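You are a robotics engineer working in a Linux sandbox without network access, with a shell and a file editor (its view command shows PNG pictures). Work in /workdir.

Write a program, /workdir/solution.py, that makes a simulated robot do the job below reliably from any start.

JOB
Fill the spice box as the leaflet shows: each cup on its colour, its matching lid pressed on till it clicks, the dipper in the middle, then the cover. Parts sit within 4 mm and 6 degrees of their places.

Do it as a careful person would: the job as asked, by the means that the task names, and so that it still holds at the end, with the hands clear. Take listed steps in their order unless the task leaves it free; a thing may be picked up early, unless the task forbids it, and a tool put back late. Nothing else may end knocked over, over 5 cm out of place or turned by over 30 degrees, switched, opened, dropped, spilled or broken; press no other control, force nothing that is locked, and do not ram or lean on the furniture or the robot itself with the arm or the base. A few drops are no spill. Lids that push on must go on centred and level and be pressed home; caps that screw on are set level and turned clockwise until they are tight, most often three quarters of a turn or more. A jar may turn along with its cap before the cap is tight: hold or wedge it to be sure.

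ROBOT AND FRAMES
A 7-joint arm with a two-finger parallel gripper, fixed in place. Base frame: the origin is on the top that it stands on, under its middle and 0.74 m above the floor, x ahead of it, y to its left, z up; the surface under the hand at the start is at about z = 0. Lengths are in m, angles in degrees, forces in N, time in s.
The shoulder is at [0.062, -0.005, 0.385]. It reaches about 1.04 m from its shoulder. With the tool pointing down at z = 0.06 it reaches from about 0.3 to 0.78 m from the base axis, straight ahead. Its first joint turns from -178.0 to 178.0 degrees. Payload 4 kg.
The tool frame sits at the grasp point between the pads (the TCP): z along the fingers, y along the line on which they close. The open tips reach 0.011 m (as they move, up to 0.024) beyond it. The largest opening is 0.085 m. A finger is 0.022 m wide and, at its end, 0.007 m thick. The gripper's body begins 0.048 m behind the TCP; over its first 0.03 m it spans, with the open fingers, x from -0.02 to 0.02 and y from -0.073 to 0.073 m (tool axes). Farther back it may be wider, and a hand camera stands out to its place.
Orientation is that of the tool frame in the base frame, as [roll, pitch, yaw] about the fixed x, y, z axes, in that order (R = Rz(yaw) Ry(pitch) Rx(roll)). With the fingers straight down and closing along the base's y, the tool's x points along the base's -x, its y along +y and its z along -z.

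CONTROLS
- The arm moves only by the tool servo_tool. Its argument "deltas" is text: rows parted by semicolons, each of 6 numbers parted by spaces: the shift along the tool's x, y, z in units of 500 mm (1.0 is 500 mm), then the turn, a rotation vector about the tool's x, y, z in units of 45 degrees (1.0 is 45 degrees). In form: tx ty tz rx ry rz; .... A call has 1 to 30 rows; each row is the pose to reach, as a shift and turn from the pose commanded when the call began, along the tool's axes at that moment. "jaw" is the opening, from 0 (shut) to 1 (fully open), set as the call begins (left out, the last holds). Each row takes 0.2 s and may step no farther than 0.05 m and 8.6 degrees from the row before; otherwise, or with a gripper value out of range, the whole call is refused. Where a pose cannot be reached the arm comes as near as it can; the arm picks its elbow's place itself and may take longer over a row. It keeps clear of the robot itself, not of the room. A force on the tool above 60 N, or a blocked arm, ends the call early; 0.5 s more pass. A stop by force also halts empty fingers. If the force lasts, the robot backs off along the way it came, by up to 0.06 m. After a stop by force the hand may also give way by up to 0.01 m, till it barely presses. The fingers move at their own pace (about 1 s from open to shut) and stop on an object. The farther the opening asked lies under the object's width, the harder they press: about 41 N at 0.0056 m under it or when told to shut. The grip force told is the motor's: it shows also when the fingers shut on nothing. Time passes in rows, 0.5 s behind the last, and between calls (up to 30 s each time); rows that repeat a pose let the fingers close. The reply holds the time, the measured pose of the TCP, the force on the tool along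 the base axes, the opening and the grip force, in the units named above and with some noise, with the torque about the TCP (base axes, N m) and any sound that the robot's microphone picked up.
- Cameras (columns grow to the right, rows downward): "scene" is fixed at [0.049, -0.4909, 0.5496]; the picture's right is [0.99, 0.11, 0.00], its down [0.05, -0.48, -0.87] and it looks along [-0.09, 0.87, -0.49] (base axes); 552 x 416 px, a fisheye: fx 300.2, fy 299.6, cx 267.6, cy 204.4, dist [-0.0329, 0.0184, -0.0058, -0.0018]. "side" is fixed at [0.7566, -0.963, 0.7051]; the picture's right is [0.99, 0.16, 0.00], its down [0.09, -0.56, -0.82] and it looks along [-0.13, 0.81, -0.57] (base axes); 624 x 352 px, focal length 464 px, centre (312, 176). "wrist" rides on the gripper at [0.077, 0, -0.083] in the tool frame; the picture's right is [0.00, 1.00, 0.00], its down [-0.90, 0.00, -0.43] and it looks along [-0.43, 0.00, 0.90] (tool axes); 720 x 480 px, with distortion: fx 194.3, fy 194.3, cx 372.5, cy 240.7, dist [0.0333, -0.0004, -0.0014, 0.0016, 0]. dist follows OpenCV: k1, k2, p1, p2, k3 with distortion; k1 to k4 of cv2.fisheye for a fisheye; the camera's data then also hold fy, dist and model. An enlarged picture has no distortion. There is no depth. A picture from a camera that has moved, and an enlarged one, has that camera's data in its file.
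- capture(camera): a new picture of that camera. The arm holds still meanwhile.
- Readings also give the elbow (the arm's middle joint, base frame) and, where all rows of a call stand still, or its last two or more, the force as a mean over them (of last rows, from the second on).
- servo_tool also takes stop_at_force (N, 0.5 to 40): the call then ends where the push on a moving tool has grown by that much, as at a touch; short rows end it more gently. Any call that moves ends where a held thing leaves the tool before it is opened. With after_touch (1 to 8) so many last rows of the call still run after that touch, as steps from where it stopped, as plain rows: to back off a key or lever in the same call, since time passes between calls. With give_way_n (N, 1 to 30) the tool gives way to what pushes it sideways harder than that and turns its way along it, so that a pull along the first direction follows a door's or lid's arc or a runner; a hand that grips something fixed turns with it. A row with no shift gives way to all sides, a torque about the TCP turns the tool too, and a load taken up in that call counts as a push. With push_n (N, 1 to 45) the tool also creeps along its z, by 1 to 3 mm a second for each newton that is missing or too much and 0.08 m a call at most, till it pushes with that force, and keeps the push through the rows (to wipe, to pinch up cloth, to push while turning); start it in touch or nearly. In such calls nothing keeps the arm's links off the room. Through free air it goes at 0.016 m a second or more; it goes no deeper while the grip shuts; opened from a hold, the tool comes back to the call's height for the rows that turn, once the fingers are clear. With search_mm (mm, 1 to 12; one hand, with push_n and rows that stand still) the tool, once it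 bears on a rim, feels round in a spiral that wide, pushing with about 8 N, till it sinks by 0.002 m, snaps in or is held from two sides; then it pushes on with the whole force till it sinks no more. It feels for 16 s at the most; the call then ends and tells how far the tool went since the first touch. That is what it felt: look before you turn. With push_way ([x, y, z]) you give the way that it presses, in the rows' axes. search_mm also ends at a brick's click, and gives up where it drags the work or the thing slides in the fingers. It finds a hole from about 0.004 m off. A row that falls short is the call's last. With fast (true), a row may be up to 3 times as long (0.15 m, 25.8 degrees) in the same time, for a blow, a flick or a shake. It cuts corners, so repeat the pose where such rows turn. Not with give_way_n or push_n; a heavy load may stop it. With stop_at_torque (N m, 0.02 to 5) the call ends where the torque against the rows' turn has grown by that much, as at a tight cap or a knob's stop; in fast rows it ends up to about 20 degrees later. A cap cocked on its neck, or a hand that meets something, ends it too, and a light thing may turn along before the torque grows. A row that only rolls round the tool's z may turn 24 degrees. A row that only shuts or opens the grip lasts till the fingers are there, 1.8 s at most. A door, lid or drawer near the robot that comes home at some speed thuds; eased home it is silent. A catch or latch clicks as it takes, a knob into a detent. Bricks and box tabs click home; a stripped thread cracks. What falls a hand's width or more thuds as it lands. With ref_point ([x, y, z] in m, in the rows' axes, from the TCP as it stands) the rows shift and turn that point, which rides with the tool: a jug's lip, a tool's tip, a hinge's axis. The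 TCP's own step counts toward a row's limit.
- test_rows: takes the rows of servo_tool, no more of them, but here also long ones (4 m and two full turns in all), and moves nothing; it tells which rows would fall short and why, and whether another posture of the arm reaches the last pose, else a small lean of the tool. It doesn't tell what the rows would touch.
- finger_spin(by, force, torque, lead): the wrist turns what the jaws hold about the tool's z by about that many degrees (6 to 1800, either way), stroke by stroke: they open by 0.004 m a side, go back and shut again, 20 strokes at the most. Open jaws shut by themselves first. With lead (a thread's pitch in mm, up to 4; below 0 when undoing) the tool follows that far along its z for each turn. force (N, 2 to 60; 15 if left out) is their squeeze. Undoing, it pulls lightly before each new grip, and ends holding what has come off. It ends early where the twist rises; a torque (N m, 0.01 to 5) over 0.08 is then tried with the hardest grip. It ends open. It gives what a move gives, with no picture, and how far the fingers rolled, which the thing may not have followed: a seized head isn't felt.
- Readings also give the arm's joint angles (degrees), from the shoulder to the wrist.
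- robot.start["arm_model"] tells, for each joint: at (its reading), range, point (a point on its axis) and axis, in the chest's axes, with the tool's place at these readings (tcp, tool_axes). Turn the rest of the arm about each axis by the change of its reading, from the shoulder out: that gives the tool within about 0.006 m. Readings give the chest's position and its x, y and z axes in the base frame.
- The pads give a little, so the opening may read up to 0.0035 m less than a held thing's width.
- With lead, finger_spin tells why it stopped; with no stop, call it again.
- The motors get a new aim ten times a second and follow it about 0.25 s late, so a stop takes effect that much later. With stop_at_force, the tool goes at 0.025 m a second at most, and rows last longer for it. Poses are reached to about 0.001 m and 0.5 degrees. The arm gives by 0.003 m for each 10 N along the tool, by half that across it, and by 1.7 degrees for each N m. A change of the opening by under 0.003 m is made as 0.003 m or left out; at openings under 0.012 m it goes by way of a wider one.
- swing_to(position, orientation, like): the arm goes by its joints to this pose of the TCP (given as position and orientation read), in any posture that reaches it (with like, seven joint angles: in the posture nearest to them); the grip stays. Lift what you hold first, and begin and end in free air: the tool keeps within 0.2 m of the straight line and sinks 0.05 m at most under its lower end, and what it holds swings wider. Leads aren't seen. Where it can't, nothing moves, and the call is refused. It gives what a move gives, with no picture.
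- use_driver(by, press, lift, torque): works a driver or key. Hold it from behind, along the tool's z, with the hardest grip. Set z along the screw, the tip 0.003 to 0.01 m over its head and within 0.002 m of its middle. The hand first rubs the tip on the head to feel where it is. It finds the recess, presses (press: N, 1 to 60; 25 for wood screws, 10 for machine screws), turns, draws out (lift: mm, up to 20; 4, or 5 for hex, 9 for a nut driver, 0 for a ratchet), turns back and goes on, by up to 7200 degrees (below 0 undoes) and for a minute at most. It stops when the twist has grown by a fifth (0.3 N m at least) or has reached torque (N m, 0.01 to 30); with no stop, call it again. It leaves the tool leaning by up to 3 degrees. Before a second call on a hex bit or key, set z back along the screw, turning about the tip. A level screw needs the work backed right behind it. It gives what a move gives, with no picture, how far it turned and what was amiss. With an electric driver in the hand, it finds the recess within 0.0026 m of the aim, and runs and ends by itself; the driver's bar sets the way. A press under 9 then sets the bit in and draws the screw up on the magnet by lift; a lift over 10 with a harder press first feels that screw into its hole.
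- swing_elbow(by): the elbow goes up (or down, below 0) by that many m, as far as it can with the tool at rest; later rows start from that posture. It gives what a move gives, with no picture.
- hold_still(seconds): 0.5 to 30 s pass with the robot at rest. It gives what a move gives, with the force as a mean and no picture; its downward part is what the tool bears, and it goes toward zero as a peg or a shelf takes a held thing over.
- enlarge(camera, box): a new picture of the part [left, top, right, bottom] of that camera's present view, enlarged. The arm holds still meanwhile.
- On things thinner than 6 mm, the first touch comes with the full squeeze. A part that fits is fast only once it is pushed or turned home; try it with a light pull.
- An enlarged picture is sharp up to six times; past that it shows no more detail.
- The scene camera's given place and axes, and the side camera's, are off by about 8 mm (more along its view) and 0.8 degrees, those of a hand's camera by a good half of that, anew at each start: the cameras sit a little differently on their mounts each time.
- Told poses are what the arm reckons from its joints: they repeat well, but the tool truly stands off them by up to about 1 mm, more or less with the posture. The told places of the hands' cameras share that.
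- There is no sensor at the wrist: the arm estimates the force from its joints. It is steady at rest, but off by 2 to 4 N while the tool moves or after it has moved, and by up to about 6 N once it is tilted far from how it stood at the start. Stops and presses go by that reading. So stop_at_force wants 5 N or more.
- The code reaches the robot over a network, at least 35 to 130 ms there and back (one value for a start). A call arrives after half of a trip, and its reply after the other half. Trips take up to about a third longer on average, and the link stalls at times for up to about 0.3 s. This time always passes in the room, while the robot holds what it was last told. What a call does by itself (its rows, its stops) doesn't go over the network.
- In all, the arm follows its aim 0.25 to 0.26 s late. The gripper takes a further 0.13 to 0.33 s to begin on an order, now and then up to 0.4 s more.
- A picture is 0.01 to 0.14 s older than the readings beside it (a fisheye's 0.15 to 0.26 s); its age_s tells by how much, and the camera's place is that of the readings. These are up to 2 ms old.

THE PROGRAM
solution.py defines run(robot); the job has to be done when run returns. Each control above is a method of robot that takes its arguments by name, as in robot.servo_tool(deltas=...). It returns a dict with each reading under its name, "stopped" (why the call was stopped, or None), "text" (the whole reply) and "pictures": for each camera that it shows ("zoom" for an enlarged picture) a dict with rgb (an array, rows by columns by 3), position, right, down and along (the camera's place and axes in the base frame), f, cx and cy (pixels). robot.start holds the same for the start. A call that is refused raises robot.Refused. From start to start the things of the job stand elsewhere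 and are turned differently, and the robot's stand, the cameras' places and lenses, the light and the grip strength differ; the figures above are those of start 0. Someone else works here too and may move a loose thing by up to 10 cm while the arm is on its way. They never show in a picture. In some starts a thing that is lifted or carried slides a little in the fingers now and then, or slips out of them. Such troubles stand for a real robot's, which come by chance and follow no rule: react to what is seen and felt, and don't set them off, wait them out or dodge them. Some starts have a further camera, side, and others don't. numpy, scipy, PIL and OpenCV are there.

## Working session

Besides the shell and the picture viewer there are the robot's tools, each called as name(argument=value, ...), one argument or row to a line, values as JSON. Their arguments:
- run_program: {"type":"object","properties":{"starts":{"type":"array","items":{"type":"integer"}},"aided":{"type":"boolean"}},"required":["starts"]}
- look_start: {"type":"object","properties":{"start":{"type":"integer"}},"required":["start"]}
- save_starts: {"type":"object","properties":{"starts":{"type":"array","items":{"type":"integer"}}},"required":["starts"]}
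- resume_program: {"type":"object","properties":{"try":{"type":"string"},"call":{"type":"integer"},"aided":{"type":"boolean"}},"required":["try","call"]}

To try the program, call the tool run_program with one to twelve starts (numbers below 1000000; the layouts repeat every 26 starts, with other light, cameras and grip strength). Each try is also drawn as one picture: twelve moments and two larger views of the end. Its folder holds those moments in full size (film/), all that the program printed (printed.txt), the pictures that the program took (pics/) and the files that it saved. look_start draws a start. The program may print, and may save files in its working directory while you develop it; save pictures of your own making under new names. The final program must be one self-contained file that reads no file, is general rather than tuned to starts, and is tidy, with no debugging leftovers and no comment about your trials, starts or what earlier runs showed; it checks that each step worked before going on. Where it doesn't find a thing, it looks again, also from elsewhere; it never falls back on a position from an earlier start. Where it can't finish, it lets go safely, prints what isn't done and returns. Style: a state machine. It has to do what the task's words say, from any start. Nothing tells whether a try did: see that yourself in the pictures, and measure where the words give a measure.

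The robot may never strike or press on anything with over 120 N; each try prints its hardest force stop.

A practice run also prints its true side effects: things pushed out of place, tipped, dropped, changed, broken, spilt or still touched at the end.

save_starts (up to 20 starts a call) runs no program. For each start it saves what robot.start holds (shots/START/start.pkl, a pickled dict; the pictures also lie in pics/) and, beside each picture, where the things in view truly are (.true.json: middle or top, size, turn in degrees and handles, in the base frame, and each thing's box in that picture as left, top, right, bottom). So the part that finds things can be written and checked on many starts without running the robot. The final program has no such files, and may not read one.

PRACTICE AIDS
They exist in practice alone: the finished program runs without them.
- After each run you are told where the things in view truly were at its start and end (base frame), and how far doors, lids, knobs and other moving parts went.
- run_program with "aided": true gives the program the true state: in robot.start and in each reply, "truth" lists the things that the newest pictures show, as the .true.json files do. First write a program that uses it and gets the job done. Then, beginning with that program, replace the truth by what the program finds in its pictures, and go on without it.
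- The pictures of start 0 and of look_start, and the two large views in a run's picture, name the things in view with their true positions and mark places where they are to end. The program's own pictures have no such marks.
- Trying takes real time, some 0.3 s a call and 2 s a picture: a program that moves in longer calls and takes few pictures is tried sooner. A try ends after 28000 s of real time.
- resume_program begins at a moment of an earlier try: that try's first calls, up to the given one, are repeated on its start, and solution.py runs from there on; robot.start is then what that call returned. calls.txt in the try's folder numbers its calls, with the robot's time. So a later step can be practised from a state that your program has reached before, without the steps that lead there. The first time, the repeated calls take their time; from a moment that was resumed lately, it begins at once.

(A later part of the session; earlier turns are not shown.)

View /workdir/runs/035_start1024/film.png

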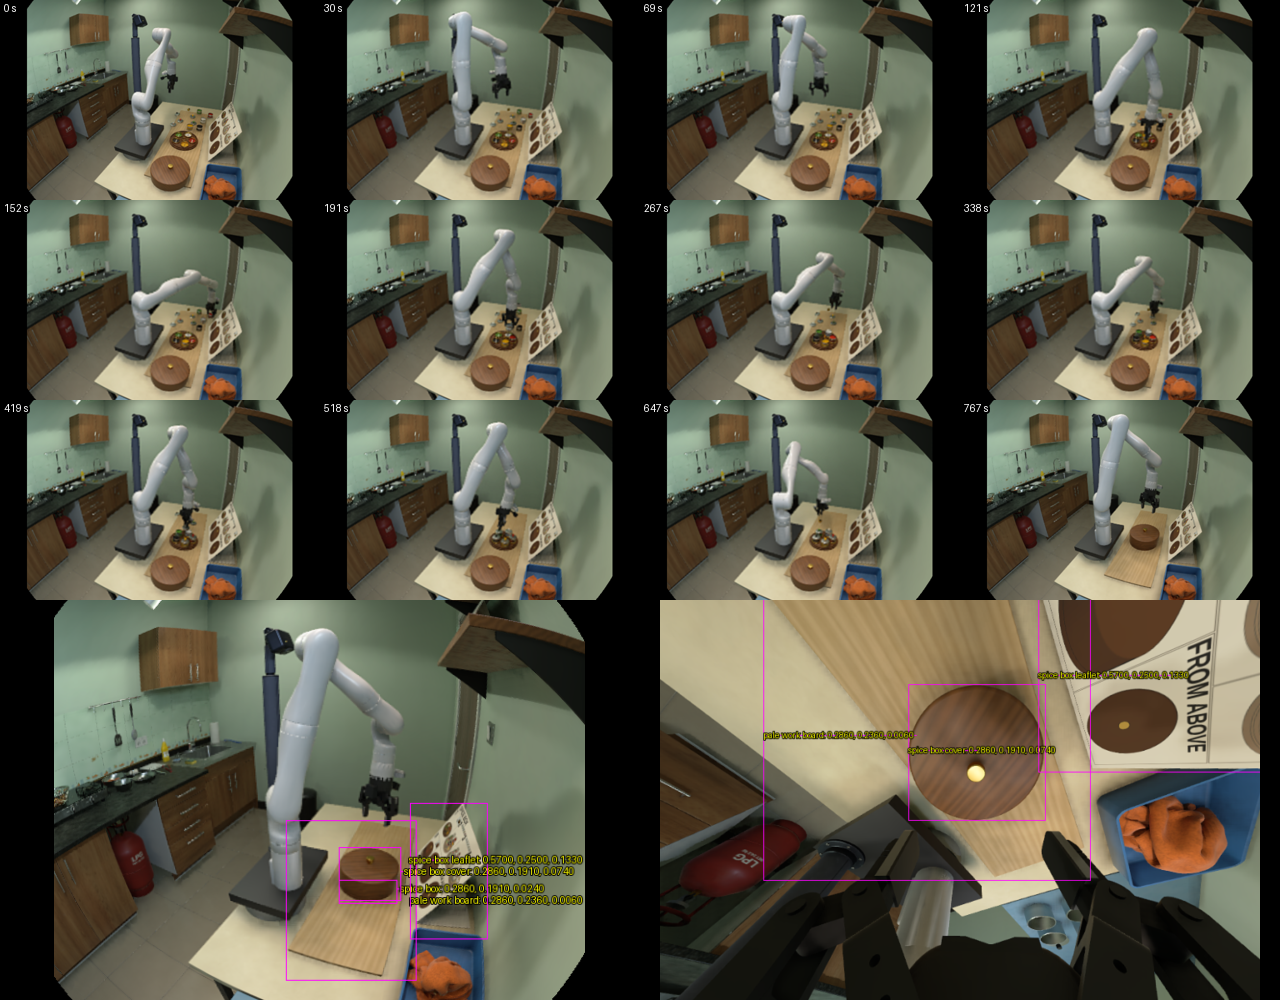

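run_program(
  starts=[1025,1026,1027,1028,1029,1030,1031,1032,1033,1034,1035,1036],
  aided=false,
)

```text
start 1025: the program ran to its end; ended at 571 s after 228 calls; force stops 0; side effects: none; picture: runs/036_start1025/film.png
truly, at the start (base frame, m): spice box middle [0.378, -0.049, 0.024], turned -135.0 degrees; chilli cup middle [0.804, 0.144, 0.021], turned -78.0 degrees; turmeric cup middle [0.499, 0.052, 0.033], turned 114.0 degrees; pepper cup middle [0.564, 0.006, 0.033], turned 45.0 degrees; cardamom cup middle [0.771, 0.228, 0.033], turned 160.0 degrees; salt cup middle [0.625, 0.068, 0.033], turned 45.0 degrees; brass dipper middle [0.692, 0.22, 0.042], turned 34.0 degrees; spice box cover middle [0.198, -0.229, 0.062], turned 45.0 degrees; red knobbed lid middle [0.503, 0.206, 0.025], turned -143.0 degrees; yellow knobbed lid middle [0.655, 0.333, 0.025], turned -65.0 degrees; black knobbed lid middle [0.421, 0.25, 0.013], turned -135.0 degrees; green knobbed lid middle [0.56, 0.133, 0.025], turned 45.0 degrees; white knobbed lid middle [0.433, 0.136, 0.025], turned 45.0 degrees; pale work board middle [0.41, -0.017, 0.006], turned -135.0 degrees; spice box leaflet middle [0.589, -0.208, 0.133], turned -137.0 degrees
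truly, at the end (base frame, m): spice box middle [0.379, -0.049, 0.024], turned -135.0 degrees; chilli cup middle [0.423, -0.094, 0.045], turned -99.0 degrees; turmeric cup middle [0.35, -0.104, 0.045], turned 82.0 degrees; pepper cup middle [0.318, -0.039, 0.045], turned 16.0 degrees; cardamom cup middle [0.369, 0.012, 0.045], turned 137.0 degrees; salt cup middle [0.434, -0.021, 0.045], turned 60.0 degrees; brass dipper middle [0.38, -0.05, 0.054], turned -136.0 degrees; spice box cover middle [0.379, -0.049, 0.074], turned 106.0 degrees; red knobbed lid middle [0.423, -0.094, 0.072], turned 172.0 degrees; yellow knobbed lid middle [0.35, -0.104, 0.072], turned -111.0 degrees; black knobbed lid middle [0.318, -0.039, 0.072], turned -180.0 degrees; green knobbed lid middle [0.369, 0.012, 0.072], turned 30.0 degrees; white knobbed lid middle [0.434, -0.021, 0.072], turned 30.0 degrees; pale work board middle [0.41, -0.017, 0.006], turned -135.0 degrees; spice box leaflet middle [0.589, -0.208, 0.133], turned -137.0 degrees
truly, parts that move: light switch rocker turns from -7 (shut) to 7 (open) degrees: 7 at the start, 7 to 7 on the way, 7 at the end
yellow cup: it is not where it was
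The spice box is filled and covered.

start 1026: the program ran to its end; ended at 287 s after 104 calls; force stops 0; side effects: none; picture: runs/036_start1026/film.png
truly, at the start (base frame, m): spice box middle [0.404, -0.023, 0.024], turned -135.0 degrees; chilli cup middle [0.854, 0.158, 0.021], turned -160.0 degrees; turmeric cup middle [0.525, 0.097, 0.033], turned 45.0 degrees; pepper cup middle [0.615, 0.067, 0.033], turned 176.0 degrees; cardamom cup middle [0.797, 0.239, 0.033], turned -10.0 degrees; salt cup middle [0.681, 0.119, 0.033], turned 73.0 degrees; brass dipper middle [0.712, 0.313, 0.042], turned 59.0 degrees; spice box cover middle [0.224, -0.203, 0.062], turned 45.0 degrees; red knobbed lid middle [0.523, 0.263, 0.025], turned 38.0 degrees; yellow knobbed lid middle [0.637, 0.235, 0.025], turned 111.0 degrees; black knobbed lid middle [0.598, 0.341, 0.025], turned -36.0 degrees; green knobbed lid middle [0.586, 0.159, 0.025], turned 45.0 degrees; white knobbed lid middle [0.46, 0.162, 0.025], turned 45.0 degrees; pale work board middle [0.436, 0.009, 0.006], turned -135.0 degrees; spice box leaflet middle [0.681, -0.116, 0.133], turned -136.0 degrees
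truly, at the end (base frame, m): spice box middle [0.404, -0.023, 0.024], turned -135.0 degrees; chilli cup middle [0.89, 0.087, 0.021], turned -161.0 degrees; turmeric cup middle [0.376, -0.078, 0.045], turned 14.0 degrees; pepper cup middle [0.344, -0.013, 0.045], turned 155.0 degrees; cardamom cup middle [0.395, 0.038, 0.045], turned -55.0 degrees; salt cup middle [0.46, 0.005, 0.045], turned 43.0 degrees; brass dipper middle [0.712, 0.313, 0.042], turned 59.0 degrees; spice box cover middle [0.224, -0.203, 0.062], turned 45.0 degrees; red knobbed lid middle [0.523, 0.263, 0.025], turned 38.0 degrees; yellow knobbed lid middle [0.637, 0.235, 0.025], turned 111.0 degrees; black knobbed lid middle [0.598, 0.341, 0.025], turned -36.0 degrees; green knobbed lid middle [0.586, 0.159, 0.025], turned 45.0 degrees; white knobbed lid middle [0.46, 0.162, 0.025], turned 45.0 degrees; pale work board middle [0.436, 0.009, 0.006], turned -135.0 degrees; spice box leaflet middle [0.681, -0.116, 0.133], turned -136.0 degrees
truly, parts that move: light switch rocker turns from -7 (shut) to 7 (open) degrees: 7 at the start, 7 to 7 on the way, 7 at the end
red cup: the jaws did not shut on it as they should
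red cup: it is not where it was
red cup: there is no place to look from
red cup: there is no place to look from
red cup: there is no place to look from
red cup: there is no place to look from
red cup: there is no place to look from
red cup: there is no place to look from
red cup: there is no place to look from
red cup: there is no place to look from
red cup: there is no place to look from
red cup: there is no place to look from
Not done: red cup, yellow lid, red lid, white lid, green lid, black lid, dipper, cover.

start 1027: the program ran to its end; ended at 627 s after 253 calls; force stops 0; side effects: none; picture: runs/036_start1027/film.png
truly, at the start (base frame, m): spice box middle [0.378, -0.049, 0.024], turned -135.0 degrees; chilli cup middle [0.713, 0.049, 0.021], turned 120.0 degrees; turmeric cup middle [0.499, 0.071, 0.033], turned 45.0 degrees; pepper cup middle [0.564, 0.006, 0.033], turned 45.0 degrees; cardamom cup middle [0.817, 0.235, 0.021], turned -14.0 degrees; salt cup middle [0.625, 0.068, 0.033], turned 45.0 degrees; brass dipper middle [0.755, 0.285, 0.03], turned 63.0 degrees; spice box cover middle [0.198, -0.229, 0.062], turned 45.0 degrees; red knobbed lid middle [0.495, 0.198, 0.025], turned 45.0 degrees; yellow knobbed lid middle [0.668, 0.214, 0.025], turned -94.0 degrees; black knobbed lid middle [0.522, 0.315, 0.02], turned -22.0 degrees; green knobbed lid middle [0.56, 0.133, 0.025], turned 45.0 degrees; white knobbed lid middle [0.453, 0.131, 0.025], turned -41.0 degrees; pale work board middle [0.41, -0.017, 0.006], turned -135.0 degrees
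truly, at the end (base frame, m): spice box middle [0.378, -0.049, 0.024], turned -135.0 degrees; chilli cup middle [0.422, -0.092, 0.045], turned 91.0 degrees; turmeric cup middle [0.351, -0.105, 0.045], turned 15.0 degrees; pepper cup middle [0.317, -0.039, 0.045], turned 23.0 degrees; cardamom cup middle [0.369, 0.012, 0.045], turned -105.0 degrees; salt cup middle [0.433, -0.021, 0.045], turned 30.0 degrees; brass dipper middle [0.379, -0.049, 0.054], turned -135.0 degrees; spice box cover middle [0.379, -0.05, 0.074], turned 104.0 degrees; red knobbed lid middle [0.422, -0.092, 0.072], turned -1.0 degrees; yellow knobbed lid middle [0.351, -0.105, 0.072], turned -139.0 degrees; black knobbed lid middle [0.317, -0.039, 0.072], turned -66.0 degrees; green knobbed lid middle [0.369, 0.012, 0.072], turned 30.0 degrees; white knobbed lid middle [0.433, -0.021, 0.072], turned -57.0 degrees; pale work board middle [0.41, -0.017, 0.006], turned -135.0 degrees; spice box leaflet middle [0.601, -0.21, 0.133], turned -135.0 degrees
truly, parts that move: light switch rocker turns from -7 (shut) to 7 (open) degrees: 7 at the start, 7 to 7 on the way, 7 at the end; door lever turns from 0 (shut) to 40 (open) degrees: -0 at the start, -0 to -0 on the way, -0 at the end
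red cup: the arm was stopped on its way (stopped in row 6: the held thing left the tool; the commanded pose is now the measured one)
red cup: the fingers touched something
red cup: it is not where it was
The spice box is filled and covered.

start 1028: the program ran to its end; ended at 623 s after 242 calls; force stops 0; side effects: none; picture: runs/036_start1028/film.png
truly, at the start (base frame, m): spice box middle [0.286, 0.196, 0.024], turned -91.0 degrees; chilli cup middle [0.49, 0.603, 0.021], turned -85.0 degrees; turmeric cup middle [0.289, 0.366, 0.033], turned 89.0 degrees; pepper cup middle [0.381, 0.364, 0.033], turned 89.0 degrees; cardamom cup middle [0.458, 0.515, 0.021], turned -25.0 degrees; salt cup middle [0.383, 0.451, 0.033], turned 89.0 degrees; brass dipper middle [0.327, 0.685, 0.03], turned 106.0 degrees; spice box cover middle [0.281, -0.059, 0.062], turned 89.0 degrees; red knobbed lid middle [0.199, 0.455, 0.025], turned 89.0 degrees; yellow knobbed lid middle [0.209, 0.666, 0.025], turned -45.0 degrees; black knobbed lid middle [0.12, 0.469, 0.013], turned -7.0 degrees; green knobbed lid middle [0.275, 0.445, 0.025], turned -92.0 degrees; white knobbed lid middle [0.143, 0.361, 0.023], turned 35.0 degrees; pale work board middle [0.287, 0.241, 0.006], turned -91.0 degrees; spice box leaflet middle [0.572, 0.199, 0.133], turned -93.0 degrees
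truly, at the end (base frame, m): spice box middle [0.286, 0.196, 0.024], turned -91.0 degrees; chilli cup middle [0.349, 0.196, 0.045], turned -70.0 degrees; turmeric cup middle [0.305, 0.137, 0.045], turned 58.0 degrees; pepper cup middle [0.235, 0.16, 0.045], turned 72.0 degrees; cardamom cup middle [0.238, 0.234, 0.045], turned -26.0 degrees; salt cup middle [0.307, 0.255, 0.045], turned 87.0 degrees; brass dipper middle [0.286, 0.196, 0.054], turned -90.0 degrees; spice box cover middle [0.286, 0.196, 0.074], turned 149.0 degrees; red knobbed lid middle [0.349, 0.196, 0.072], turned 43.0 degrees; yellow knobbed lid middle [0.305, 0.137, 0.072], turned -92.0 degrees; black knobbed lid middle [0.235, 0.16, 0.072], turned -54.0 degrees; green knobbed lid middle [0.238, 0.234, 0.072], turned -108.0 degrees; white knobbed lid middle [0.307, 0.255, 0.072], turned -17.0 degrees; pale work board middle [0.287, 0.241, 0.006], turned -91.0 degrees; spice box leaflet middle [0.572, 0.199, 0.133], turned -93.0 degrees
truly, parts that move: door lever turns from 0 (shut) to 40 (open) degrees: -0 at the start, -0 to -0 on the way, -0 at the end
red cup: the jaws did not shut on it as they should
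red cup: it is not where it was
The spice box is filled and covered.

start 1029: the program ran to its end; ended at 752 s after 317 calls; force stops 0; side effects: none; picture: runs/036_start1029/film.png
truly, at the start (base frame, m): spice box middle [0.283, 0.199, 0.024], turned -92.0 degrees; chilli cup middle [0.482, 0.621, 0.021], turned 64.0 degrees; turmeric cup middle [0.294, 0.352, 0.033], turned -175.0 degrees; pepper cup middle [0.363, 0.349, 0.033], turned -81.0 degrees; cardamom cup middle [0.343, 0.654, 0.033], turned 180.0 degrees; salt cup middle [0.39, 0.447, 0.033], turned 52.0 degrees; brass dipper middle [0.252, 0.731, 0.008], turned 21.0 degrees; spice box cover middle [0.276, -0.055, 0.062], turned 88.0 degrees; red knobbed lid middle [0.198, 0.459, 0.025], turned 88.0 degrees; yellow knobbed lid middle [0.292, 0.543, 0.025], turned 88.0 degrees; black knobbed lid middle [0.12, 0.54, 0.013], turned -37.0 degrees; green knobbed lid middle [0.29, 0.456, 0.025], turned 88.0 degrees; white knobbed lid middle [0.196, 0.372, 0.025], turned 88.0 degrees; spice box leaflet middle [0.569, 0.239, 0.133], turned -92.0 degrees; pale work board middle [0.284, 0.244, 0.006], turned -92.0 degrees
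truly, at the end (base frame, m): spice box middle [0.283, 0.2, 0.024], turned -92.0 degrees; chilli cup middle [0.345, 0.199, 0.045], turned 31.0 degrees; turmeric cup middle [0.3, 0.141, 0.045], turned 168.0 degrees; pepper cup middle [0.233, 0.166, 0.045], turned -97.0 degrees; cardamom cup middle [0.234, 0.238, 0.045], turned 163.0 degrees; salt cup middle [0.303, 0.258, 0.045], turned 65.0 degrees; brass dipper middle [0.283, 0.2, 0.054], turned -91.0 degrees; spice box cover middle [0.282, 0.2, 0.074], turned 148.0 degrees; red knobbed lid middle [0.345, 0.199, 0.072], turned 41.0 degrees; yellow knobbed lid middle [0.3, 0.141, 0.072], turned 57.0 degrees; black knobbed lid middle [0.233, 0.166, 0.072], turned -87.0 degrees; green knobbed lid middle [0.234, 0.238, 0.072], turned 87.0 degrees; white knobbed lid middle [0.303, 0.258, 0.072], turned 71.0 degrees; pale work board middle [0.284, 0.244, 0.006], turned -92.0 degrees; spice box leaflet middle [0.569, 0.239, 0.133], turned -92.0 degrees
truly, parts that move: light switch rocker turns from -7 (shut) to 7 (open) degrees: 7 at the start, 7 to 7 on the way, 7 at the end; door lever turns from 0 (shut) to 40 (open) degrees: -0 at the start, -0 to -0 on the way, -0 at the end
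dipper: the arm was stopped on its way (stopped in row 1: the held thing left the tool; the commanded pose is now the measured one)
dipper: the arm was stopped on its way (stopped in row 6: the held thing left the tool; the commanded pose is now the measured one)
The spice box is filled and covered.

start 1030: the program ran to its end; ended at 613 s after 228 calls; force stops 0; side effects: none; picture: runs/036_start1030/film.png
truly, at the start (base frame, m): spice box middle [0.349, -0.067, 0.024], turned 57.0 degrees; chilli cup middle [0.826, 0.148, 0.021], turned 102.0 degrees; turmeric cup middle [0.527, 0.068, 0.033], turned -51.0 degrees; pepper cup middle [0.564, 0.006, 0.033], turned 45.0 degrees; cardamom cup middle [0.802, 0.243, 0.021], turned 112.0 degrees; salt cup middle [0.625, 0.068, 0.033], turned 45.0 degrees; brass dipper middle [0.711, 0.329, 0.03], turned -11.0 degrees; spice box cover middle [0.175, -0.293, 0.062], turned 128.0 degrees; red knobbed lid middle [0.495, 0.198, 0.025], turned 45.0 degrees; yellow knobbed lid middle [0.622, 0.194, 0.025], turned 45.0 degrees; black knobbed lid middle [0.638, 0.3, 0.025], turned -141.0 degrees; green knobbed lid middle [0.56, 0.133, 0.025], turned 45.0 degrees; white knobbed lid middle [0.433, 0.136, 0.025], turned 45.0 degrees; pale work board middle [0.41, -0.017, 0.006], turned -135.0 degrees; spice box leaflet middle [0.643, -0.17, 0.133], turned -135.0 degrees
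truly, at the end (base frame, m): spice box middle [0.35, -0.067, 0.024], turned 57.0 degrees; chilli cup middle [0.298, -0.032, 0.045], turned -11.0 degrees; turmeric cup middle [0.366, -0.007, 0.045], turned -88.0 degrees; pepper cup middle [0.413, -0.064, 0.045], turned 29.0 degrees; cardamom cup middle [0.373, -0.125, 0.045], turned 107.0 degrees; salt cup middle [0.301, -0.107, 0.045], turned -18.0 degrees; brass dipper middle [0.711, 0.329, 0.03], turned -11.0 degrees; spice box cover middle [0.175, -0.293, 0.062], turned 128.0 degrees; red knobbed lid middle [0.298, -0.032, 0.072], turned 11.0 degrees; yellow knobbed lid middle [0.366, -0.007, 0.072], turned 26.0 degrees; black knobbed lid middle [0.413, -0.064, 0.072], turned -174.0 degrees; green knobbed lid middle [0.373, -0.125, 0.072], turned 9.0 degrees; white knobbed lid middle [0.301, -0.107, 0.072], turned -5.0 degrees; orange t-shirt middle [0.278, -0.512, 0.035], its own corners (two of the hem, then the upper outer ends) [[0.338, -0.564, 0.005], [0.281, -0.519, 0.005], [0.311, -0.407, 0.005], [0.265, -0.606, 0.005]], the middle of its top edge [0.233, -0.436, 0.009], 20% lying open; laundry tub middle [0.287, -0.507, 0.035], turned -134.0 degrees; shallow tiffin tin middle [-0.064, -0.533, 0.023], turned 45.0 degrees
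truly, parts that move: door lever turns from 0 (shut) to 40 (open) degrees: -0 at the start, -0 to -0 on the way, -0 at the end
yellow cup: the arm was stopped on its way (stopped in row 4: the held thing left the tool; the commanded pose is now the measured one)
dipper: the arm fell short of its goal
dipper: there is no clear way
dipper: there is no clear way
dipper: there is no clear way
dipper: there is no clear way
dipper: there is no clear way
dipper: there is no clear way
dipper: there is no clear way
dipper: there is no clear way
dipper: there is no clear way
dipper: there is no clear way
dipper: there is no clear way
Not done: dipper, cover.

start 1031: the program ran to its end; ended at 561 s after 229 calls; force stops 0; side effects: none; picture: runs/036_start1031/film.png
truly, at the start (base frame, m): spice box middle [0.366, -0.045, 0.024], turned 134.0 degrees; chilli cup middle [0.8, 0.243, 0.021], turned -133.0 degrees; turmeric cup middle [0.505, 0.048, 0.033], turned 27.0 degrees; pepper cup middle [0.564, 0.006, 0.033], turned 45.0 degrees; cardamom cup middle [0.793, 0.129, 0.021], turned 104.0 degrees; salt cup middle [0.643, 0.078, 0.033], turned 82.0 degrees; brass dipper middle [0.694, 0.24, 0.042], turned 75.0 degrees; spice box cover middle [0.198, -0.229, 0.062], turned 45.0 degrees; red knobbed lid middle [0.495, 0.198, 0.025], turned 45.0 degrees; yellow knobbed lid middle [0.622, 0.194, 0.025], turned 45.0 degrees; black knobbed lid middle [0.602, 0.34, 0.025], turned -142.0 degrees; green knobbed lid middle [0.56, 0.133, 0.025], turned 45.0 degrees; white knobbed lid middle [0.39, 0.174, 0.022], turned 105.0 degrees; spice box leaflet middle [0.598, -0.208, 0.133], turned -133.0 degrees; pale work board middle [0.41, -0.017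, 0.006], turned -135.0 degrees; light switch rocker middle [0.887, -0.081, 0.553], turned to 7.0 degrees (shut -7.0, open 7.0)
truly, at the end (base frame, m): spice box middle [0.366, -0.045, 0.024], turned 134.0 degrees; chilli cup middle [0.322, -0.087, 0.045], turned -104.0 degrees; turmeric cup middle [0.312, -0.015, 0.045], turned 28.0 degrees; pepper cup middle [0.379, 0.016, 0.045], turned 29.0 degrees; cardamom cup middle [0.429, -0.037, 0.045], turned 89.0 degrees; salt cup middle [0.394, -0.1, 0.045], turned 52.0 degrees; brass dipper middle [0.367, -0.046, 0.054], turned 134.0 degrees; spice box cover middle [0.366, -0.045, 0.074], turned 88.0 degrees; red knobbed lid middle [0.322, -0.087, 0.072], turned -1.0 degrees; yellow knobbed lid middle [0.312, -0.015, 0.072], turned 30.0 degrees; black knobbed lid middle [0.379, 0.016, 0.072], turned -173.0 degrees; green knobbed lid middle [0.429, -0.037, 0.072], turned 29.0 degrees; white knobbed lid middle [0.394, -0.1, 0.072], turned 33.0 degrees; pale work board middle [0.41, -0.017, 0.006], turned -135.0 degrees; spice box leaflet middle [0.598, -0.208, 0.133], turned -133.0 degrees
truly, parts that move: light switch rocker turns from -7 (shut) to 7 (open) degrees: 7 at the start, 7 to 7 on the way, 7 at the end
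white lid: it is not where it was
The spice box is filled and covered.

start 1032: the program ran to its end; ended at 634 s after 260 calls; force stops 0; side effects: none; picture: runs/036_start1032/film.png
truly, at the start (base frame, m): spice box middle [0.386, 0.015, 0.024], turned -40.0 degrees; chilli cup middle [0.777, 0.126, 0.027], turned 97.0 degrees; turmeric cup middle [0.532, 0.108, 0.033], turned 46.0 degrees; pepper cup middle [0.598, 0.044, 0.033], turned 46.0 degrees; cardamom cup middle [0.839, 0.265, 0.027], turned -60.0 degrees; salt cup middle [0.658, 0.106, 0.033], turned 46.0 degrees; brass dipper middle [0.771, 0.379, 0.015], turned 57.0 degrees; spice box cover middle [0.234, -0.196, 0.062], turned 46.0 degrees; red knobbed lid middle [0.556, 0.264, 0.025], turned -169.0 degrees; yellow knobbed lid middle [0.711, 0.239, 0.025], turned 102.0 degrees; black knobbed lid middle [0.636, 0.369, 0.025], turned -156.0 degrees; green knobbed lid middle [0.593, 0.17, 0.025], turned 46.0 degrees; white knobbed lid middle [0.466, 0.172, 0.025], turned 46.0 degrees; spice box leaflet middle [0.61, -0.202, 0.133], turned -132.0 degrees; pale work board middle [0.444, 0.019, 0.006], turned -134.0 degrees
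truly, at the end (base frame, m): spice box middle [0.386, 0.015, 0.024], turned -40.0 degrees; chilli cup middle [0.426, 0.062, 0.045], turned 77.0 degrees; turmeric cup middle [0.443, -0.008, 0.045], turned 28.0 degrees; pepper cup middle [0.381, -0.048, 0.045], turned 33.0 degrees; cardamom cup middle [0.325, 0.0, 0.045], turned -11.0 degrees; salt cup middle [0.353, 0.068, 0.045], turned 51.0 degrees; brass dipper middle [0.386, 0.015, 0.054], turned -40.0 degrees; spice box cover middle [0.385, 0.016, 0.074], turned 95.0 degrees; red knobbed lid middle [0.426, 0.062, 0.072], turned 165.0 degrees; yellow knobbed lid middle [0.443, -0.008, 0.072], turned 77.0 degrees; black knobbed lid middle [0.381, -0.048, 0.072], turned 168.0 degrees; green knobbed lid middle [0.325, 0.0, 0.072], turned 37.0 degrees; white knobbed lid middle [0.353, 0.068, 0.072], turned 36.0 degrees; pale work board middle [0.444, 0.019, 0.006], turned -134.0 degrees; spice box leaflet middle [0.61, -0.202, 0.133], turned -132.0 degrees
truly, parts that move: light switch rocker turns from -7 (shut) to 7 (open) degrees: 7 at the start, 7 to 7 on the way, 7 at the end
The spice box is filled and covered.

start 1033: the program ran to its end; ended at 540 s after 224 calls; force stops 0; side effects: none; picture: runs/036_start1033/film.png
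truly, at the start (base frame, m): spice box middle [0.302, 0.283, 0.024], turned -90.0 degrees; chilli cup middle [0.347, 0.64, 0.033], turned -169.0 degrees; turmeric cup middle [0.302, 0.453, 0.033], turned 90.0 degrees; pepper cup middle [0.394, 0.453, 0.033], turned 90.0 degrees; cardamom cup middle [0.436, 0.744, 0.033], turned -70.0 degrees; salt cup middle [0.394, 0.54, 0.033], turned 90.0 degrees; brass dipper middle [0.284, 0.632, 0.042], turned 30.0 degrees; spice box cover middle [0.302, 0.028, 0.062], turned 90.0 degrees; red knobbed lid middle [0.21, 0.54, 0.025], turned 90.0 degrees; yellow knobbed lid middle [0.288, 0.792, 0.013], turned -10.0 degrees; black knobbed lid middle [0.148, 0.642, 0.021], turned -66.0 degrees; green knobbed lid middle [0.302, 0.54, 0.025], turned 90.0 degrees; white knobbed lid middle [0.148, 0.34, 0.021], turned 169.0 degrees
truly, at the end (base frame, m): spice box middle [0.302, 0.283, 0.024], turned -90.0 degrees; chilli cup middle [0.364, 0.283, 0.045], turned 176.0 degrees; turmeric cup middle [0.322, 0.225, 0.045], turned 76.0 degrees; pepper cup middle [0.252, 0.246, 0.045], turned 76.0 degrees; cardamom cup middle [0.253, 0.32, 0.045], turned -120.0 degrees; salt cup middle [0.322, 0.342, 0.045], turned 105.0 degrees; brass dipper middle [0.303, 0.283, 0.054], turned -90.0 degrees; spice box cover middle [0.302, 0.284, 0.074], turned 135.0 degrees; red knobbed lid middle [0.364, 0.283, 0.072], turned 60.0 degrees; yellow knobbed lid middle [0.322, 0.225, 0.072], turned -99.0 degrees; black knobbed lid middle [0.252, 0.246, 0.072], turned -80.0 degrees; green knobbed lid middle [0.253, 0.32, 0.072], turned 79.0 degrees; white knobbed lid middle [0.322, 0.342, 0.072], turned 134.0 degrees; pale work board middle [0.302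, 0.328, 0.006], turned -90.0 degrees; spice box leaflet middle [0.58, 0.367, 0.133], turned -89.0 degrees
truly, parts that move: light switch rocker turns from -7 (shut) to 7 (open) degrees: 7 at the start, 7 to 7 on the way, 7 at the end
The spice box is filled and covered.

start 1034: the program ran to its end; ended at 574 s after 237 calls; force stops 0; side effects: none; picture: runs/036_start1034/film.png
truly, at the start (base frame, m): spice box middle [0.327, -0.035, 0.024], turned 117.0 degrees; chilli cup middle [0.819, 0.228, 0.021], turned 17.0 degrees; turmeric cup middle [0.499, 0.071, 0.033], turned 45.0 degrees; pepper cup middle [0.564, 0.006, 0.033], turned 45.0 degrees; cardamom cup middle [0.709, 0.162, 0.033], turned -59.0 degrees; salt cup middle [0.618, 0.076, 0.033], turned -71.0 degrees; brass dipper middle [0.691, 0.332, 0.03], turned 172.0 degrees; spice box cover middle [0.146, -0.295, 0.062], turned 96.0 degrees; red knobbed lid middle [0.495, 0.198, 0.025], turned 45.0 degrees; yellow knobbed lid middle [0.622, 0.194, 0.025], turned 45.0 degrees; black knobbed lid middle [0.526, 0.332, 0.019], turned 20.0 degrees; green knobbed lid middle [0.56, 0.133, 0.025], turned 45.0 degrees; white knobbed lid middle [0.417, 0.139, 0.025], turned 120.0 degrees; pale work board middle [0.41, -0.017, 0.006], turned -135.0 degrees
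truly, at the end (base frame, m): spice box middle [0.327, -0.035, 0.024], turned 117.0 degrees; chilli cup middle [0.271, -0.062, 0.045], turned 93.0 degrees; turmeric cup middle [0.284, 0.009, 0.045], turned 42.0 degrees; pepper cup middle [0.356, 0.02, 0.045], turned 15.0 degrees; cardamom cup middle [0.388, -0.045, 0.045], turned -78.0 degrees; salt cup middle [0.337, -0.097, 0.045], turned -104.0 degrees; brass dipper middle [0.327, -0.036, 0.054], turned 114.0 degrees; spice box cover middle [0.326, -0.035, 0.074], turned 152.0 degrees; red knobbed lid middle [0.271, -0.062, 0.072], turned 11.0 degrees; yellow knobbed lid middle [0.284, 0.009, 0.072], turned 27.0 degrees; black knobbed lid middle [0.356, 0.02, 0.072], turned -9.0 degrees; green knobbed lid middle [0.388, -0.045, 0.072], turned 11.0 degrees; white knobbed lid middle [0.337, -0.097, 0.072], turned 44.0 degrees; pale work board middle [0.41, -0.017, 0.006], turned -135.0 degrees; spice box leaflet middle [0.626, -0.175, 0.133], turned -138.0 degrees
truly, parts that move: light switch rocker turns from -7 (shut) to 7 (open) degrees: 7 at the start, 7 to 7 on the way, 7 at the end; door lever turns from 0 (shut) to 40 (open) degrees: -0 at the start, -0 to -0 on the way, -0 at the end
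white lid: the jaws did not shut on it as they should
white lid: it is not where it was
The spice box is filled and covered.

start 1035: the program ran to its end; ended at 612 s after 263 calls; force stops 0; side effects: none; picture: runs/036_start1035/film.png
truly, at the start (base frame, m): spice box middle [0.311, 0.021, 0.024], turned 55.0 degrees; chilli cup middle [0.711, 0.166, 0.033], turned -99.0 degrees; turmeric cup middle [0.505, 0.083, 0.033], turned -124.0 degrees; pepper cup middle [0.564, 0.006, 0.033], turned 45.0 degrees; cardamom cup middle [0.808, 0.187, 0.033], turned -87.0 degrees; salt cup middle [0.625, 0.068, 0.033], turned 45.0 degrees; brass dipper middle [0.767, 0.314, 0.014], turned -42.0 degrees; spice box cover middle [0.198, -0.229, 0.062], turned 45.0 degrees; red knobbed lid middle [0.528, 0.242, 0.025], turned -3.0 degrees; yellow knobbed lid middle [0.701, 0.35, 0.013], turned -55.0 degrees; black knobbed lid middle [0.388, 0.217, 0.013], turned 130.0 degrees; green knobbed lid middle [0.56, 0.133, 0.025], turned 45.0 degrees; white knobbed lid middle [0.433, 0.136, 0.025], turned 45.0 degrees; spice box leaflet middle [0.605, -0.212, 0.133], turned -133.0 degrees; pale work board middle [0.41, -0.017, 0.006], turned -135.0 degrees
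truly, at the end (base frame, m): spice box middle [0.311, 0.021, 0.024], turned 55.0 degrees; chilli cup middle [0.261, 0.056, 0.045], turned -22.0 degrees; turmeric cup middle [0.33, 0.08, 0.045], turned -114.0 degrees; pepper cup middle [0.372, 0.022, 0.045], turned 24.0 degrees; cardamom cup middle [0.332, -0.038, 0.045], turned 12.0 degrees; salt cup middle [0.261, -0.016, 0.045], turned -5.0 degrees; brass dipper middle [0.311, 0.021, 0.054], turned 51.0 degrees; spice box cover middle [0.312, 0.021, 0.074], turned 114.0 degrees; red knobbed lid middle [0.261, 0.056, 0.072], turned -24.0 degrees; yellow knobbed lid middle [0.33, 0.08, 0.072], turned -16.0 degrees; black knobbed lid middle [0.372, 0.022, 0.072], turned 94.0 degrees; green knobbed lid middle [0.332, -0.038, 0.072], turned 25.0 degrees; white knobbed lid middle [0.261, -0.016, 0.072], turned 9.0 degrees; pale work board middle [0.41, -0.017, 0.006], turned -135.0 degrees; spice box leaflet middle [0.605, -0.212, 0.133], turned -133.0 degrees
The spice box is filled and covered.

start 1036: the program ran to its end; ended at 570 s after 228 calls; force stops 0; side effects: none; picture: runs/036_start1036/film.png
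truly, at the start (base frame, m): spice box middle [0.396, 0.001, 0.024], turned 30.0 degrees; chilli cup middle [0.735, 0.182, 0.033], turned -24.0 degrees; turmeric cup middle [0.534, 0.107, 0.033], turned 45.0 degrees; pepper cup middle [0.622, 0.03, 0.033], turned 43.0 degrees; cardamom cup middle [0.805, 0.148, 0.027], turned 48.0 degrees; salt cup middle [0.66, 0.103, 0.033], turned 45.0 degrees; brass dipper middle [0.785, 0.321, 0.03], turned 119.0 degrees; spice box cover middle [0.233, -0.194, 0.062], turned 45.0 degrees; red knobbed lid middle [0.552, 0.289, 0.025], turned -55.0 degrees; yellow knobbed lid middle [0.673, 0.248, 0.025], turned 126.0 degrees; black knobbed lid middle [0.653, 0.377, 0.025], turned -132.0 degrees; green knobbed lid middle [0.595, 0.168, 0.025], turned 45.0 degrees; white knobbed lid middle [0.447, 0.226, 0.023], turned 144.0 degrees; spice box leaflet middle [0.633, -0.174, 0.133], turned -137.0 degrees; pale work board middle [0.445, 0.018, 0.006], turned -135.0 degrees
truly, at the end (base frame, m): spice box middle [0.396, 0.001, 0.024], turned 30.0 degrees; chilli cup middle [0.365, 0.056, 0.045], turned -23.0 degrees; turmeric cup middle [0.437, 0.048, 0.045], turned 47.0 degrees; pepper cup middle [0.453, -0.023, 0.045], turned 71.0 degrees; cardamom cup middle [0.391, -0.06, 0.045], turned -5.0 degrees; salt cup middle [0.336, -0.01, 0.045], turned 31.0 degrees; brass dipper middle [0.397, 0.001, 0.054], turned 28.0 degrees; spice box cover middle [0.396, 0.001, 0.074], turned 91.0 degrees; red knobbed lid middle [0.365, 0.056, 0.072], turned -68.0 degrees; yellow knobbed lid middle [0.437, 0.048, 0.072], turned 112.0 degrees; black knobbed lid middle [0.453, -0.023, 0.072], turned -163.0 degrees; green knobbed lid middle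 [0.391, -0.06, 0.072], turned 15.0 degrees; white knobbed lid middle [0.336, -0.01, 0.072], turned 132.0 degrees; pale work board middle [0.446, 0.018, 0.006], turned -135.0 degrees; spice box leaflet middle [0.633, -0.174, 0.133], turned -137.0 degrees
The spice box is filled and covered.
```

View /workdir/runs/036_start1026/film.png

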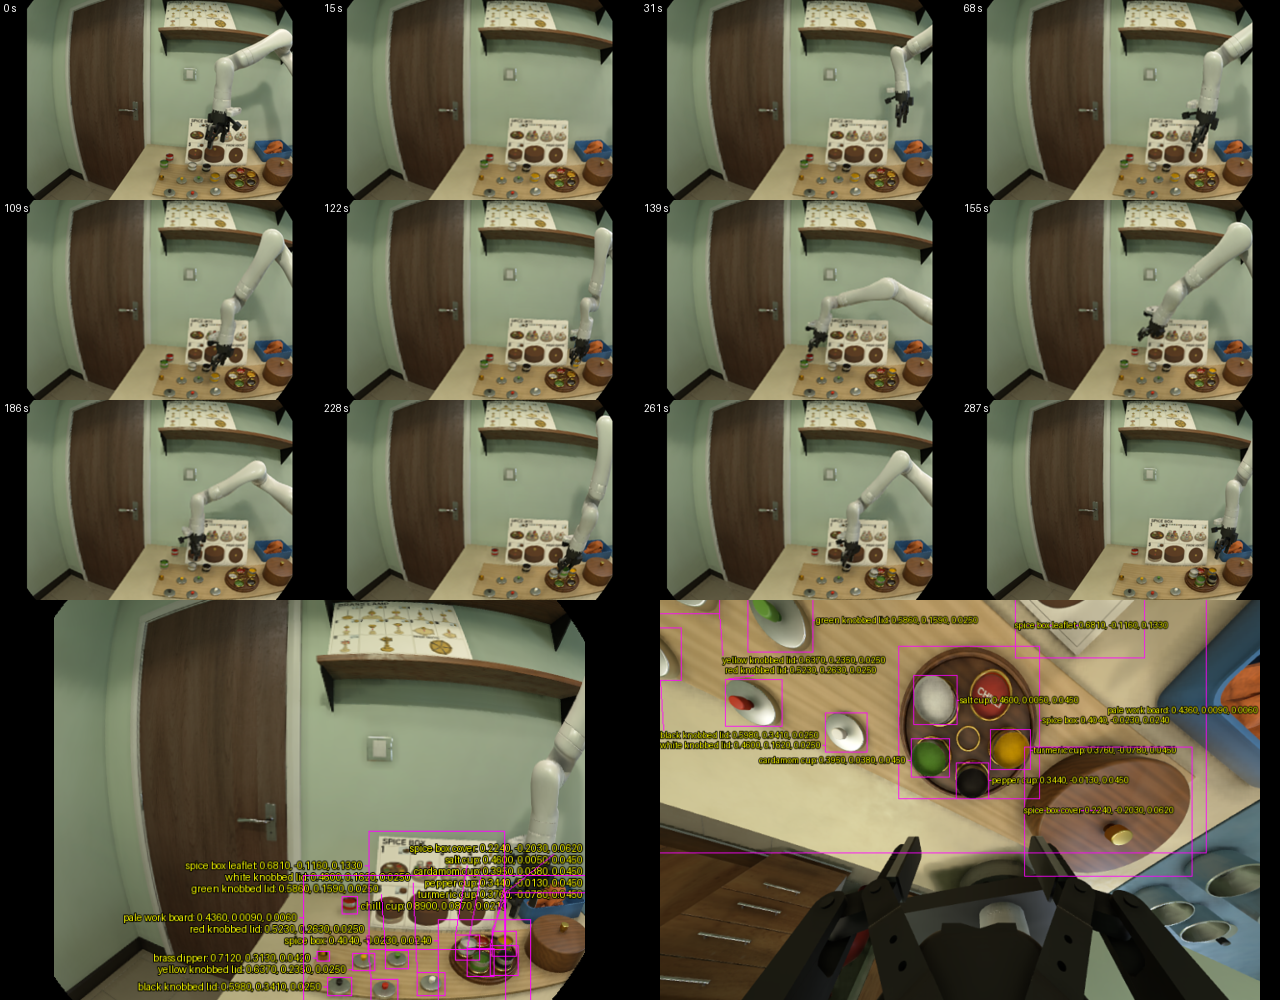

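View /workdir/runs/036_start1030/film.png

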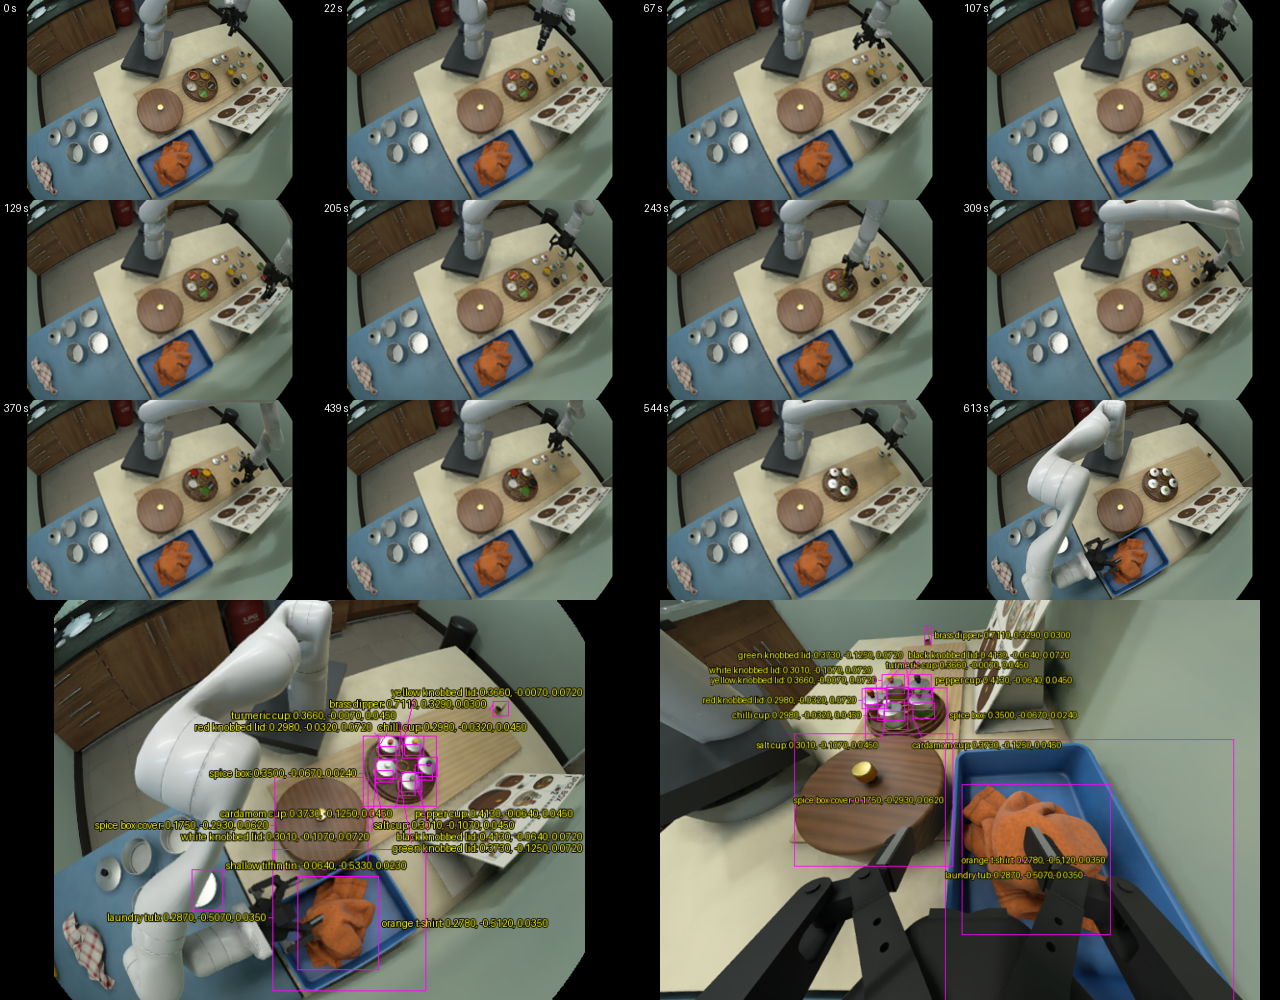

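```bash
cd /workdir; tail -8 runs/036_start1030/calls.txt | cut -c1-420; echo; ls runs/036_start1026/pics | tr '\n' ' '; sed -n 40,66p runs/036_start1026/calls.txt | cut -c1-110
```

```text
221 574.1 s servo_tool
222 574.2 s enlarge
223 579.8 s servo_tool
224 582.8 s servo_tool
225 582.9 s enlarge
226 589.8 s servo_tool
227 593.4 s servo_tool
228 612.6 s servo_tool

000_scene.json 000_scene.png 000_side.json 000_side.png 000_wrist.json 000_wrist.png 002_zoom.json 002_zoom.png 005_zoom.json 005_zoom.png 007_zoom.json 007_zoom.png 010_zoom.json 010_zoom.png 014_zoom.json 014_zoom.png 016_zoom.json 016_zoom.png 020_zoom.json 020_zoom.png 023_zoom.json 023_zoom.png 025_zoom.json 025_zoom.png 028_zoom.json 028_zoom.png 031_zoom.json 031_zoom.png 033_zoom.json 033_zoom.png 036_zoom.json 036_zoom.png 038_zoom.json 038_zoom.png 041_zoom.json 041_zoom.png 049_zoom.json 049_zoom.png 050_zoom.json 050_zoom.png 056_zoom.json 056_zoom.png 060_zoom.json 060_zoom.png 068_zoom.json 068_zoom.png 071_zoom.json 071_zoom.png 074_zoom.json 074_zoom.png 078_zoom.json 078_zoom.png 085_zoom.json 085_zoom.png 086_zoom.json 086_zoom.png 091_zoom.json 091_zoom.png 094_zoom.json 094_zoom.png 101_zoom.json 101_zoom.png 102_zoom.json 102_zoom.png 107_zoom.json 107_zoom.png 110_zoom.json 110_zoom.png 112_zoom.json 112_zoom.png 119_zoom.json 119_zoom.png 120_zoom.json 120_zoom.png 126_zoom.json 126_zoom.png 40 125.8 s servo_tool
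41 128.6 s servo_tool
42 129.8 s servo_tool
43 131.4 s servo_tool
44 131.5 s enlarge
45 136.2 s servo_tool
46 138.9 s servo_tool
47 139.1 s enlarge
48 141.8 s servo_tool
49 144.4 s servo_tool
50 145.6 s servo_tool
51 147.0 s servo_tool
52 148.6 s servo_tool
53 151.5 s servo_tool
54 151.6 s enlarge
55 155.0 s servo_tool
56 155.1 s enlarge
57 175.4 s servo_tool
58 175.4 s enlarge
59 180.2 s swing_elbow
60 186.3 s servo_tool
61 186.4 s enlarge
62 189.8 s servo_tool
63 192.4 s servo_tool
64 194.3 s servo_tool
65 195.9 s servo_tool
66 198.8 s servo_tool
```

```bash
cd /workdir; ls runs/036_start1030/film runs/036_start1030/pics | tail -32 | tr '\n' ' '; for f in $(ls runs/036_start1030/pics/*zoom.json | tail -4); do echo $f; cat $f | tr -d ' \n' | cut -c1-400; echo; done; tail -22 runs/036_start1030/calls.txt | tr '\n' ';'; cat dev.py | head -60
```

```text
197_zoom.json 197_zoom.png 198_zoom.json 198_zoom.png 205_zoom.json 205_zoom.png 207_zoom.json 207_zoom.png 213_zoom.json 213_zoom.png 214_zoom.json 214_zoom.png 222_zoom.json 222_zoom.png 224_zoom.json 224_zoom.png 231_zoom.json 231_zoom.png 232_zoom.json 232_zoom.png 238_zoom.json 238_zoom.png 242_zoom.json 242_zoom.png 248_zoom.json 248_zoom.png 249_zoom.json 249_zoom.png 257_zoom.json 257_zoom.png 260_zoom.json 260_zoom.png runs/036_start1030/pics/248_zoom.json
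{"position":[0.4597,-0.067,0.2224],"right":[-0.0568,-0.9983,0.0022],"down":[-0.9006,0.0522,0.4315],"along":[-0.4309,0.0225,-0.9021],"f":801.1,"cx":370.6,"cy":406.5,"age_s":0.028}

runs/036_start1030/pics/249_zoom.json
{"position":[0.4598,-0.0668,0.2224],"right":[-0.0562,-0.9984,0.0021],"down":[-0.9006,0.0516,0.4315],"along":[-0.431,0.0223,-0.9021],"f":734.5,"cx":366.0,"cy":161.0,"age_s":0.043}

runs/036_start1030/pics/257_zoom.json
{"position":[0.49,-0.0708,0.2466],"right":[-0.0562,-0.9984,-0.0097],"down":[-0.9024,0.0467,0.4282],"along":[-0.4271,0.0329,-0.9036],"f":921.1,"cx":367.2,"cy":295.8,"age_s":0.047}

runs/036_start1030/pics/260_zoom.json
{"position":[0.2759,-0.4181,0.2071],"right":[-0.2707,0.9627,-0.0005],"down":[0.8967,0.2522,0.3638],"along":[0.3504,0.098,-0.9315],"f":741.3,"cx":371.7,"cy":439.0,"age_s":0.022}

207 543.5 s servo_tool;208 543.6 s enlarge;209 548.0 s servo_tool;210 550.6 s servo_tool;211 553.2 s servo_tool;212 555.0 s servo_tool;213 559.5 s servo_tool;214 559.6 s enlarge;215 559.9 s enlarge;216 562.8 s servo_tool;217 565.5 s servo_tool;218 568.0 s servo_tool;219 571.2 s servo_tool;220 572.5 s servo_tool;221 574.1 s servo_tool;222 574.2 s enlarge;223 579.8 s servo_tool;224 582.8 s servo_tool;225 582.9 s enlarge;226 589.8 s servo_tool;227 593.4 s servo_tool;228 612.6 s servo_tool;import json,numpy as np,cv2,pickle,glob,types,time,sys
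def load(parts='abcdefgh'):
    src=''.join(open(f).read() for f in sorted(glob.glob('/workdir/src/*.py')) if f.split('/')[-1][0] in parts)
    import os; open(f'/workdir/core.{os.getpid()}','w').write(src); os.replace(f'/workdir/core.{os.getpid()}','/workdir/core.py')
    import importlib; sys.path.insert(0,'/workdir'); import core; return importlib.reload(core)
def draw(C,shot,items,crop=None,size=None):
    im=shot.rgb[...,::-1].copy(); k=1
    if crop is not None:
        c=shot.pixels(crop[0]); h=crop[1]*shot.scale(crop[0]); k=size/(2*h)
        M=np.array([[k,0,size/2-k*c[0]],[0,k,size/2-k*c[1]]]); im=cv2.warpAffine(im,M,(size,size),flags=cv2.INTER_CUBIC)
    else: M=np.array([[1,0,0],[0,1,0.]])
    for shape,pose,col in items:
        px,n,w=(a[0] for a in shape.project(pose[None],shot)); cl=C.sample(shot.clear,px)
        for p,ww,c in zip(px@M[:,:2].T+M[:,2],w,cl):
            if ww>0.3 and np.abs(p).max()<3000: cv2.circle(im,(int(p[0]*16),int(p[1]*16)),16,col if c>0.99 else (128,128,128),-1,cv2.LINE_AA,4)
    return im
def sheet(ims,cols,out):
    h=max(i.shape[0] for i in ims); w=max(i.shape[1] for i in ims); rows=(len(ims)+cols-1)//cols
    S=np.zeros((rows*h,cols*w,3),np.uint8)
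    for k,i in enumerate(ims): S[k//cols*h:k//cols*h+i.shape[0],k%cols*w:k%cols*w+i.shape[1]]=i
    cv2.imwrite(out,S)
def label(im,t): cv2.putText(im,t,(3,14),0,0.45,(0,0,0),3); cv2.putText(im,t,(3,14),0,0.45,(0,255,255),1); return im
def fake_eye(C,start):
    robot=types.SimpleNamespace(start=start); arm=C.Arm(robot); return C.Eye(arm)
def survey(C,path):
    D=pickle.load(open(path,'rb')); eye=fake_eye(C,D['start'])
    S={}
    for r in D['log']: S.setdefault(r['what'],[]).append(C.Shot(eye,r['pic'],C.camera_pose(r['pic'])@C.inverse(eye.told_mount),r['opening']))
    T={k:C.shifted(C.spin(float(t['yaw'])),[*t['centre'][:2],t['foot_top_z'][0]]) for k,t in D['truth'].items() if 'foot_top_z' in t}
    return eye,S,T,D['truth']
def err(C,p,t,per=360):
    if p is None: return 'None'
    return '%s %.1f'%(((p-t)[:3,3]*1000).round(1),(C.bearing(p[:3,0])-C.bearing(t[:3,0])+per/2)%per-per/2)
NAMES={'yellow cup':'turmeric cup','red cup':'chilli cup','white cup':'salt cup','green cup':'cardamom cup','black cup':'pepper cup','dipper':'brass dipper','cover':'spice box cover','box':'spice box',**{f'{c} lid':f'{c} knobbed lid' for c in('yellow','red','white','green','black')}}
def centre(C,t): return C.origin(t.pose)+C.axis(t.pose)*max(s[2] for s in t.shape.solids)/2
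def events(C,run):
    D=pickle.load(open(f'/workdir/runs/{run}/events.pkl','rb')); out=[]
    files=sorted(glob.glob(f'/workdir/runs/{run}/pics/*_zoom.png'),key=lambda f:int(f.split('/')[-1].split('_')[0]))
    files=files[-len(D['ev']):]
    for e,f in zip(D['ev'],files):
        e=types.SimpleNamespace(**e); e.file=f; j=json.load(open(f[:-3]+'json')); assert abs(j['f']-e.pic['f'])<0.2,(f,e.call); e.start=D['start']; out.append(e)
    return out
def shot_of(C,e,error=None):
    eye=fake_eye(C,e.start); eye.mount=eye.told_mount@(e.error if error is None else error); eye.calibrated=e.cal
    tool=e.tool if hasattr(e,'tool') else C.frame(e.pic['position'],C.Rotation.from_matrix(np.column_stack([e.pic[k] for k in('right','down','along')])).as_matrix())@C.inverse(eye.told_mount)
    return C.Shot(eye,dict(e.pic,rgb=cv2.imread(e.file)[...,::-1].copy()),tool,e.opening)
def room_of(C,e):
    room=C.Room()
    for t in [room.box,room.board,room.leaflet]+room.parts: t.pose,t.placed=e.poses[t.name]
    return room,next(t for t in [room.box]+room.parts if t.name==e.thing)
```

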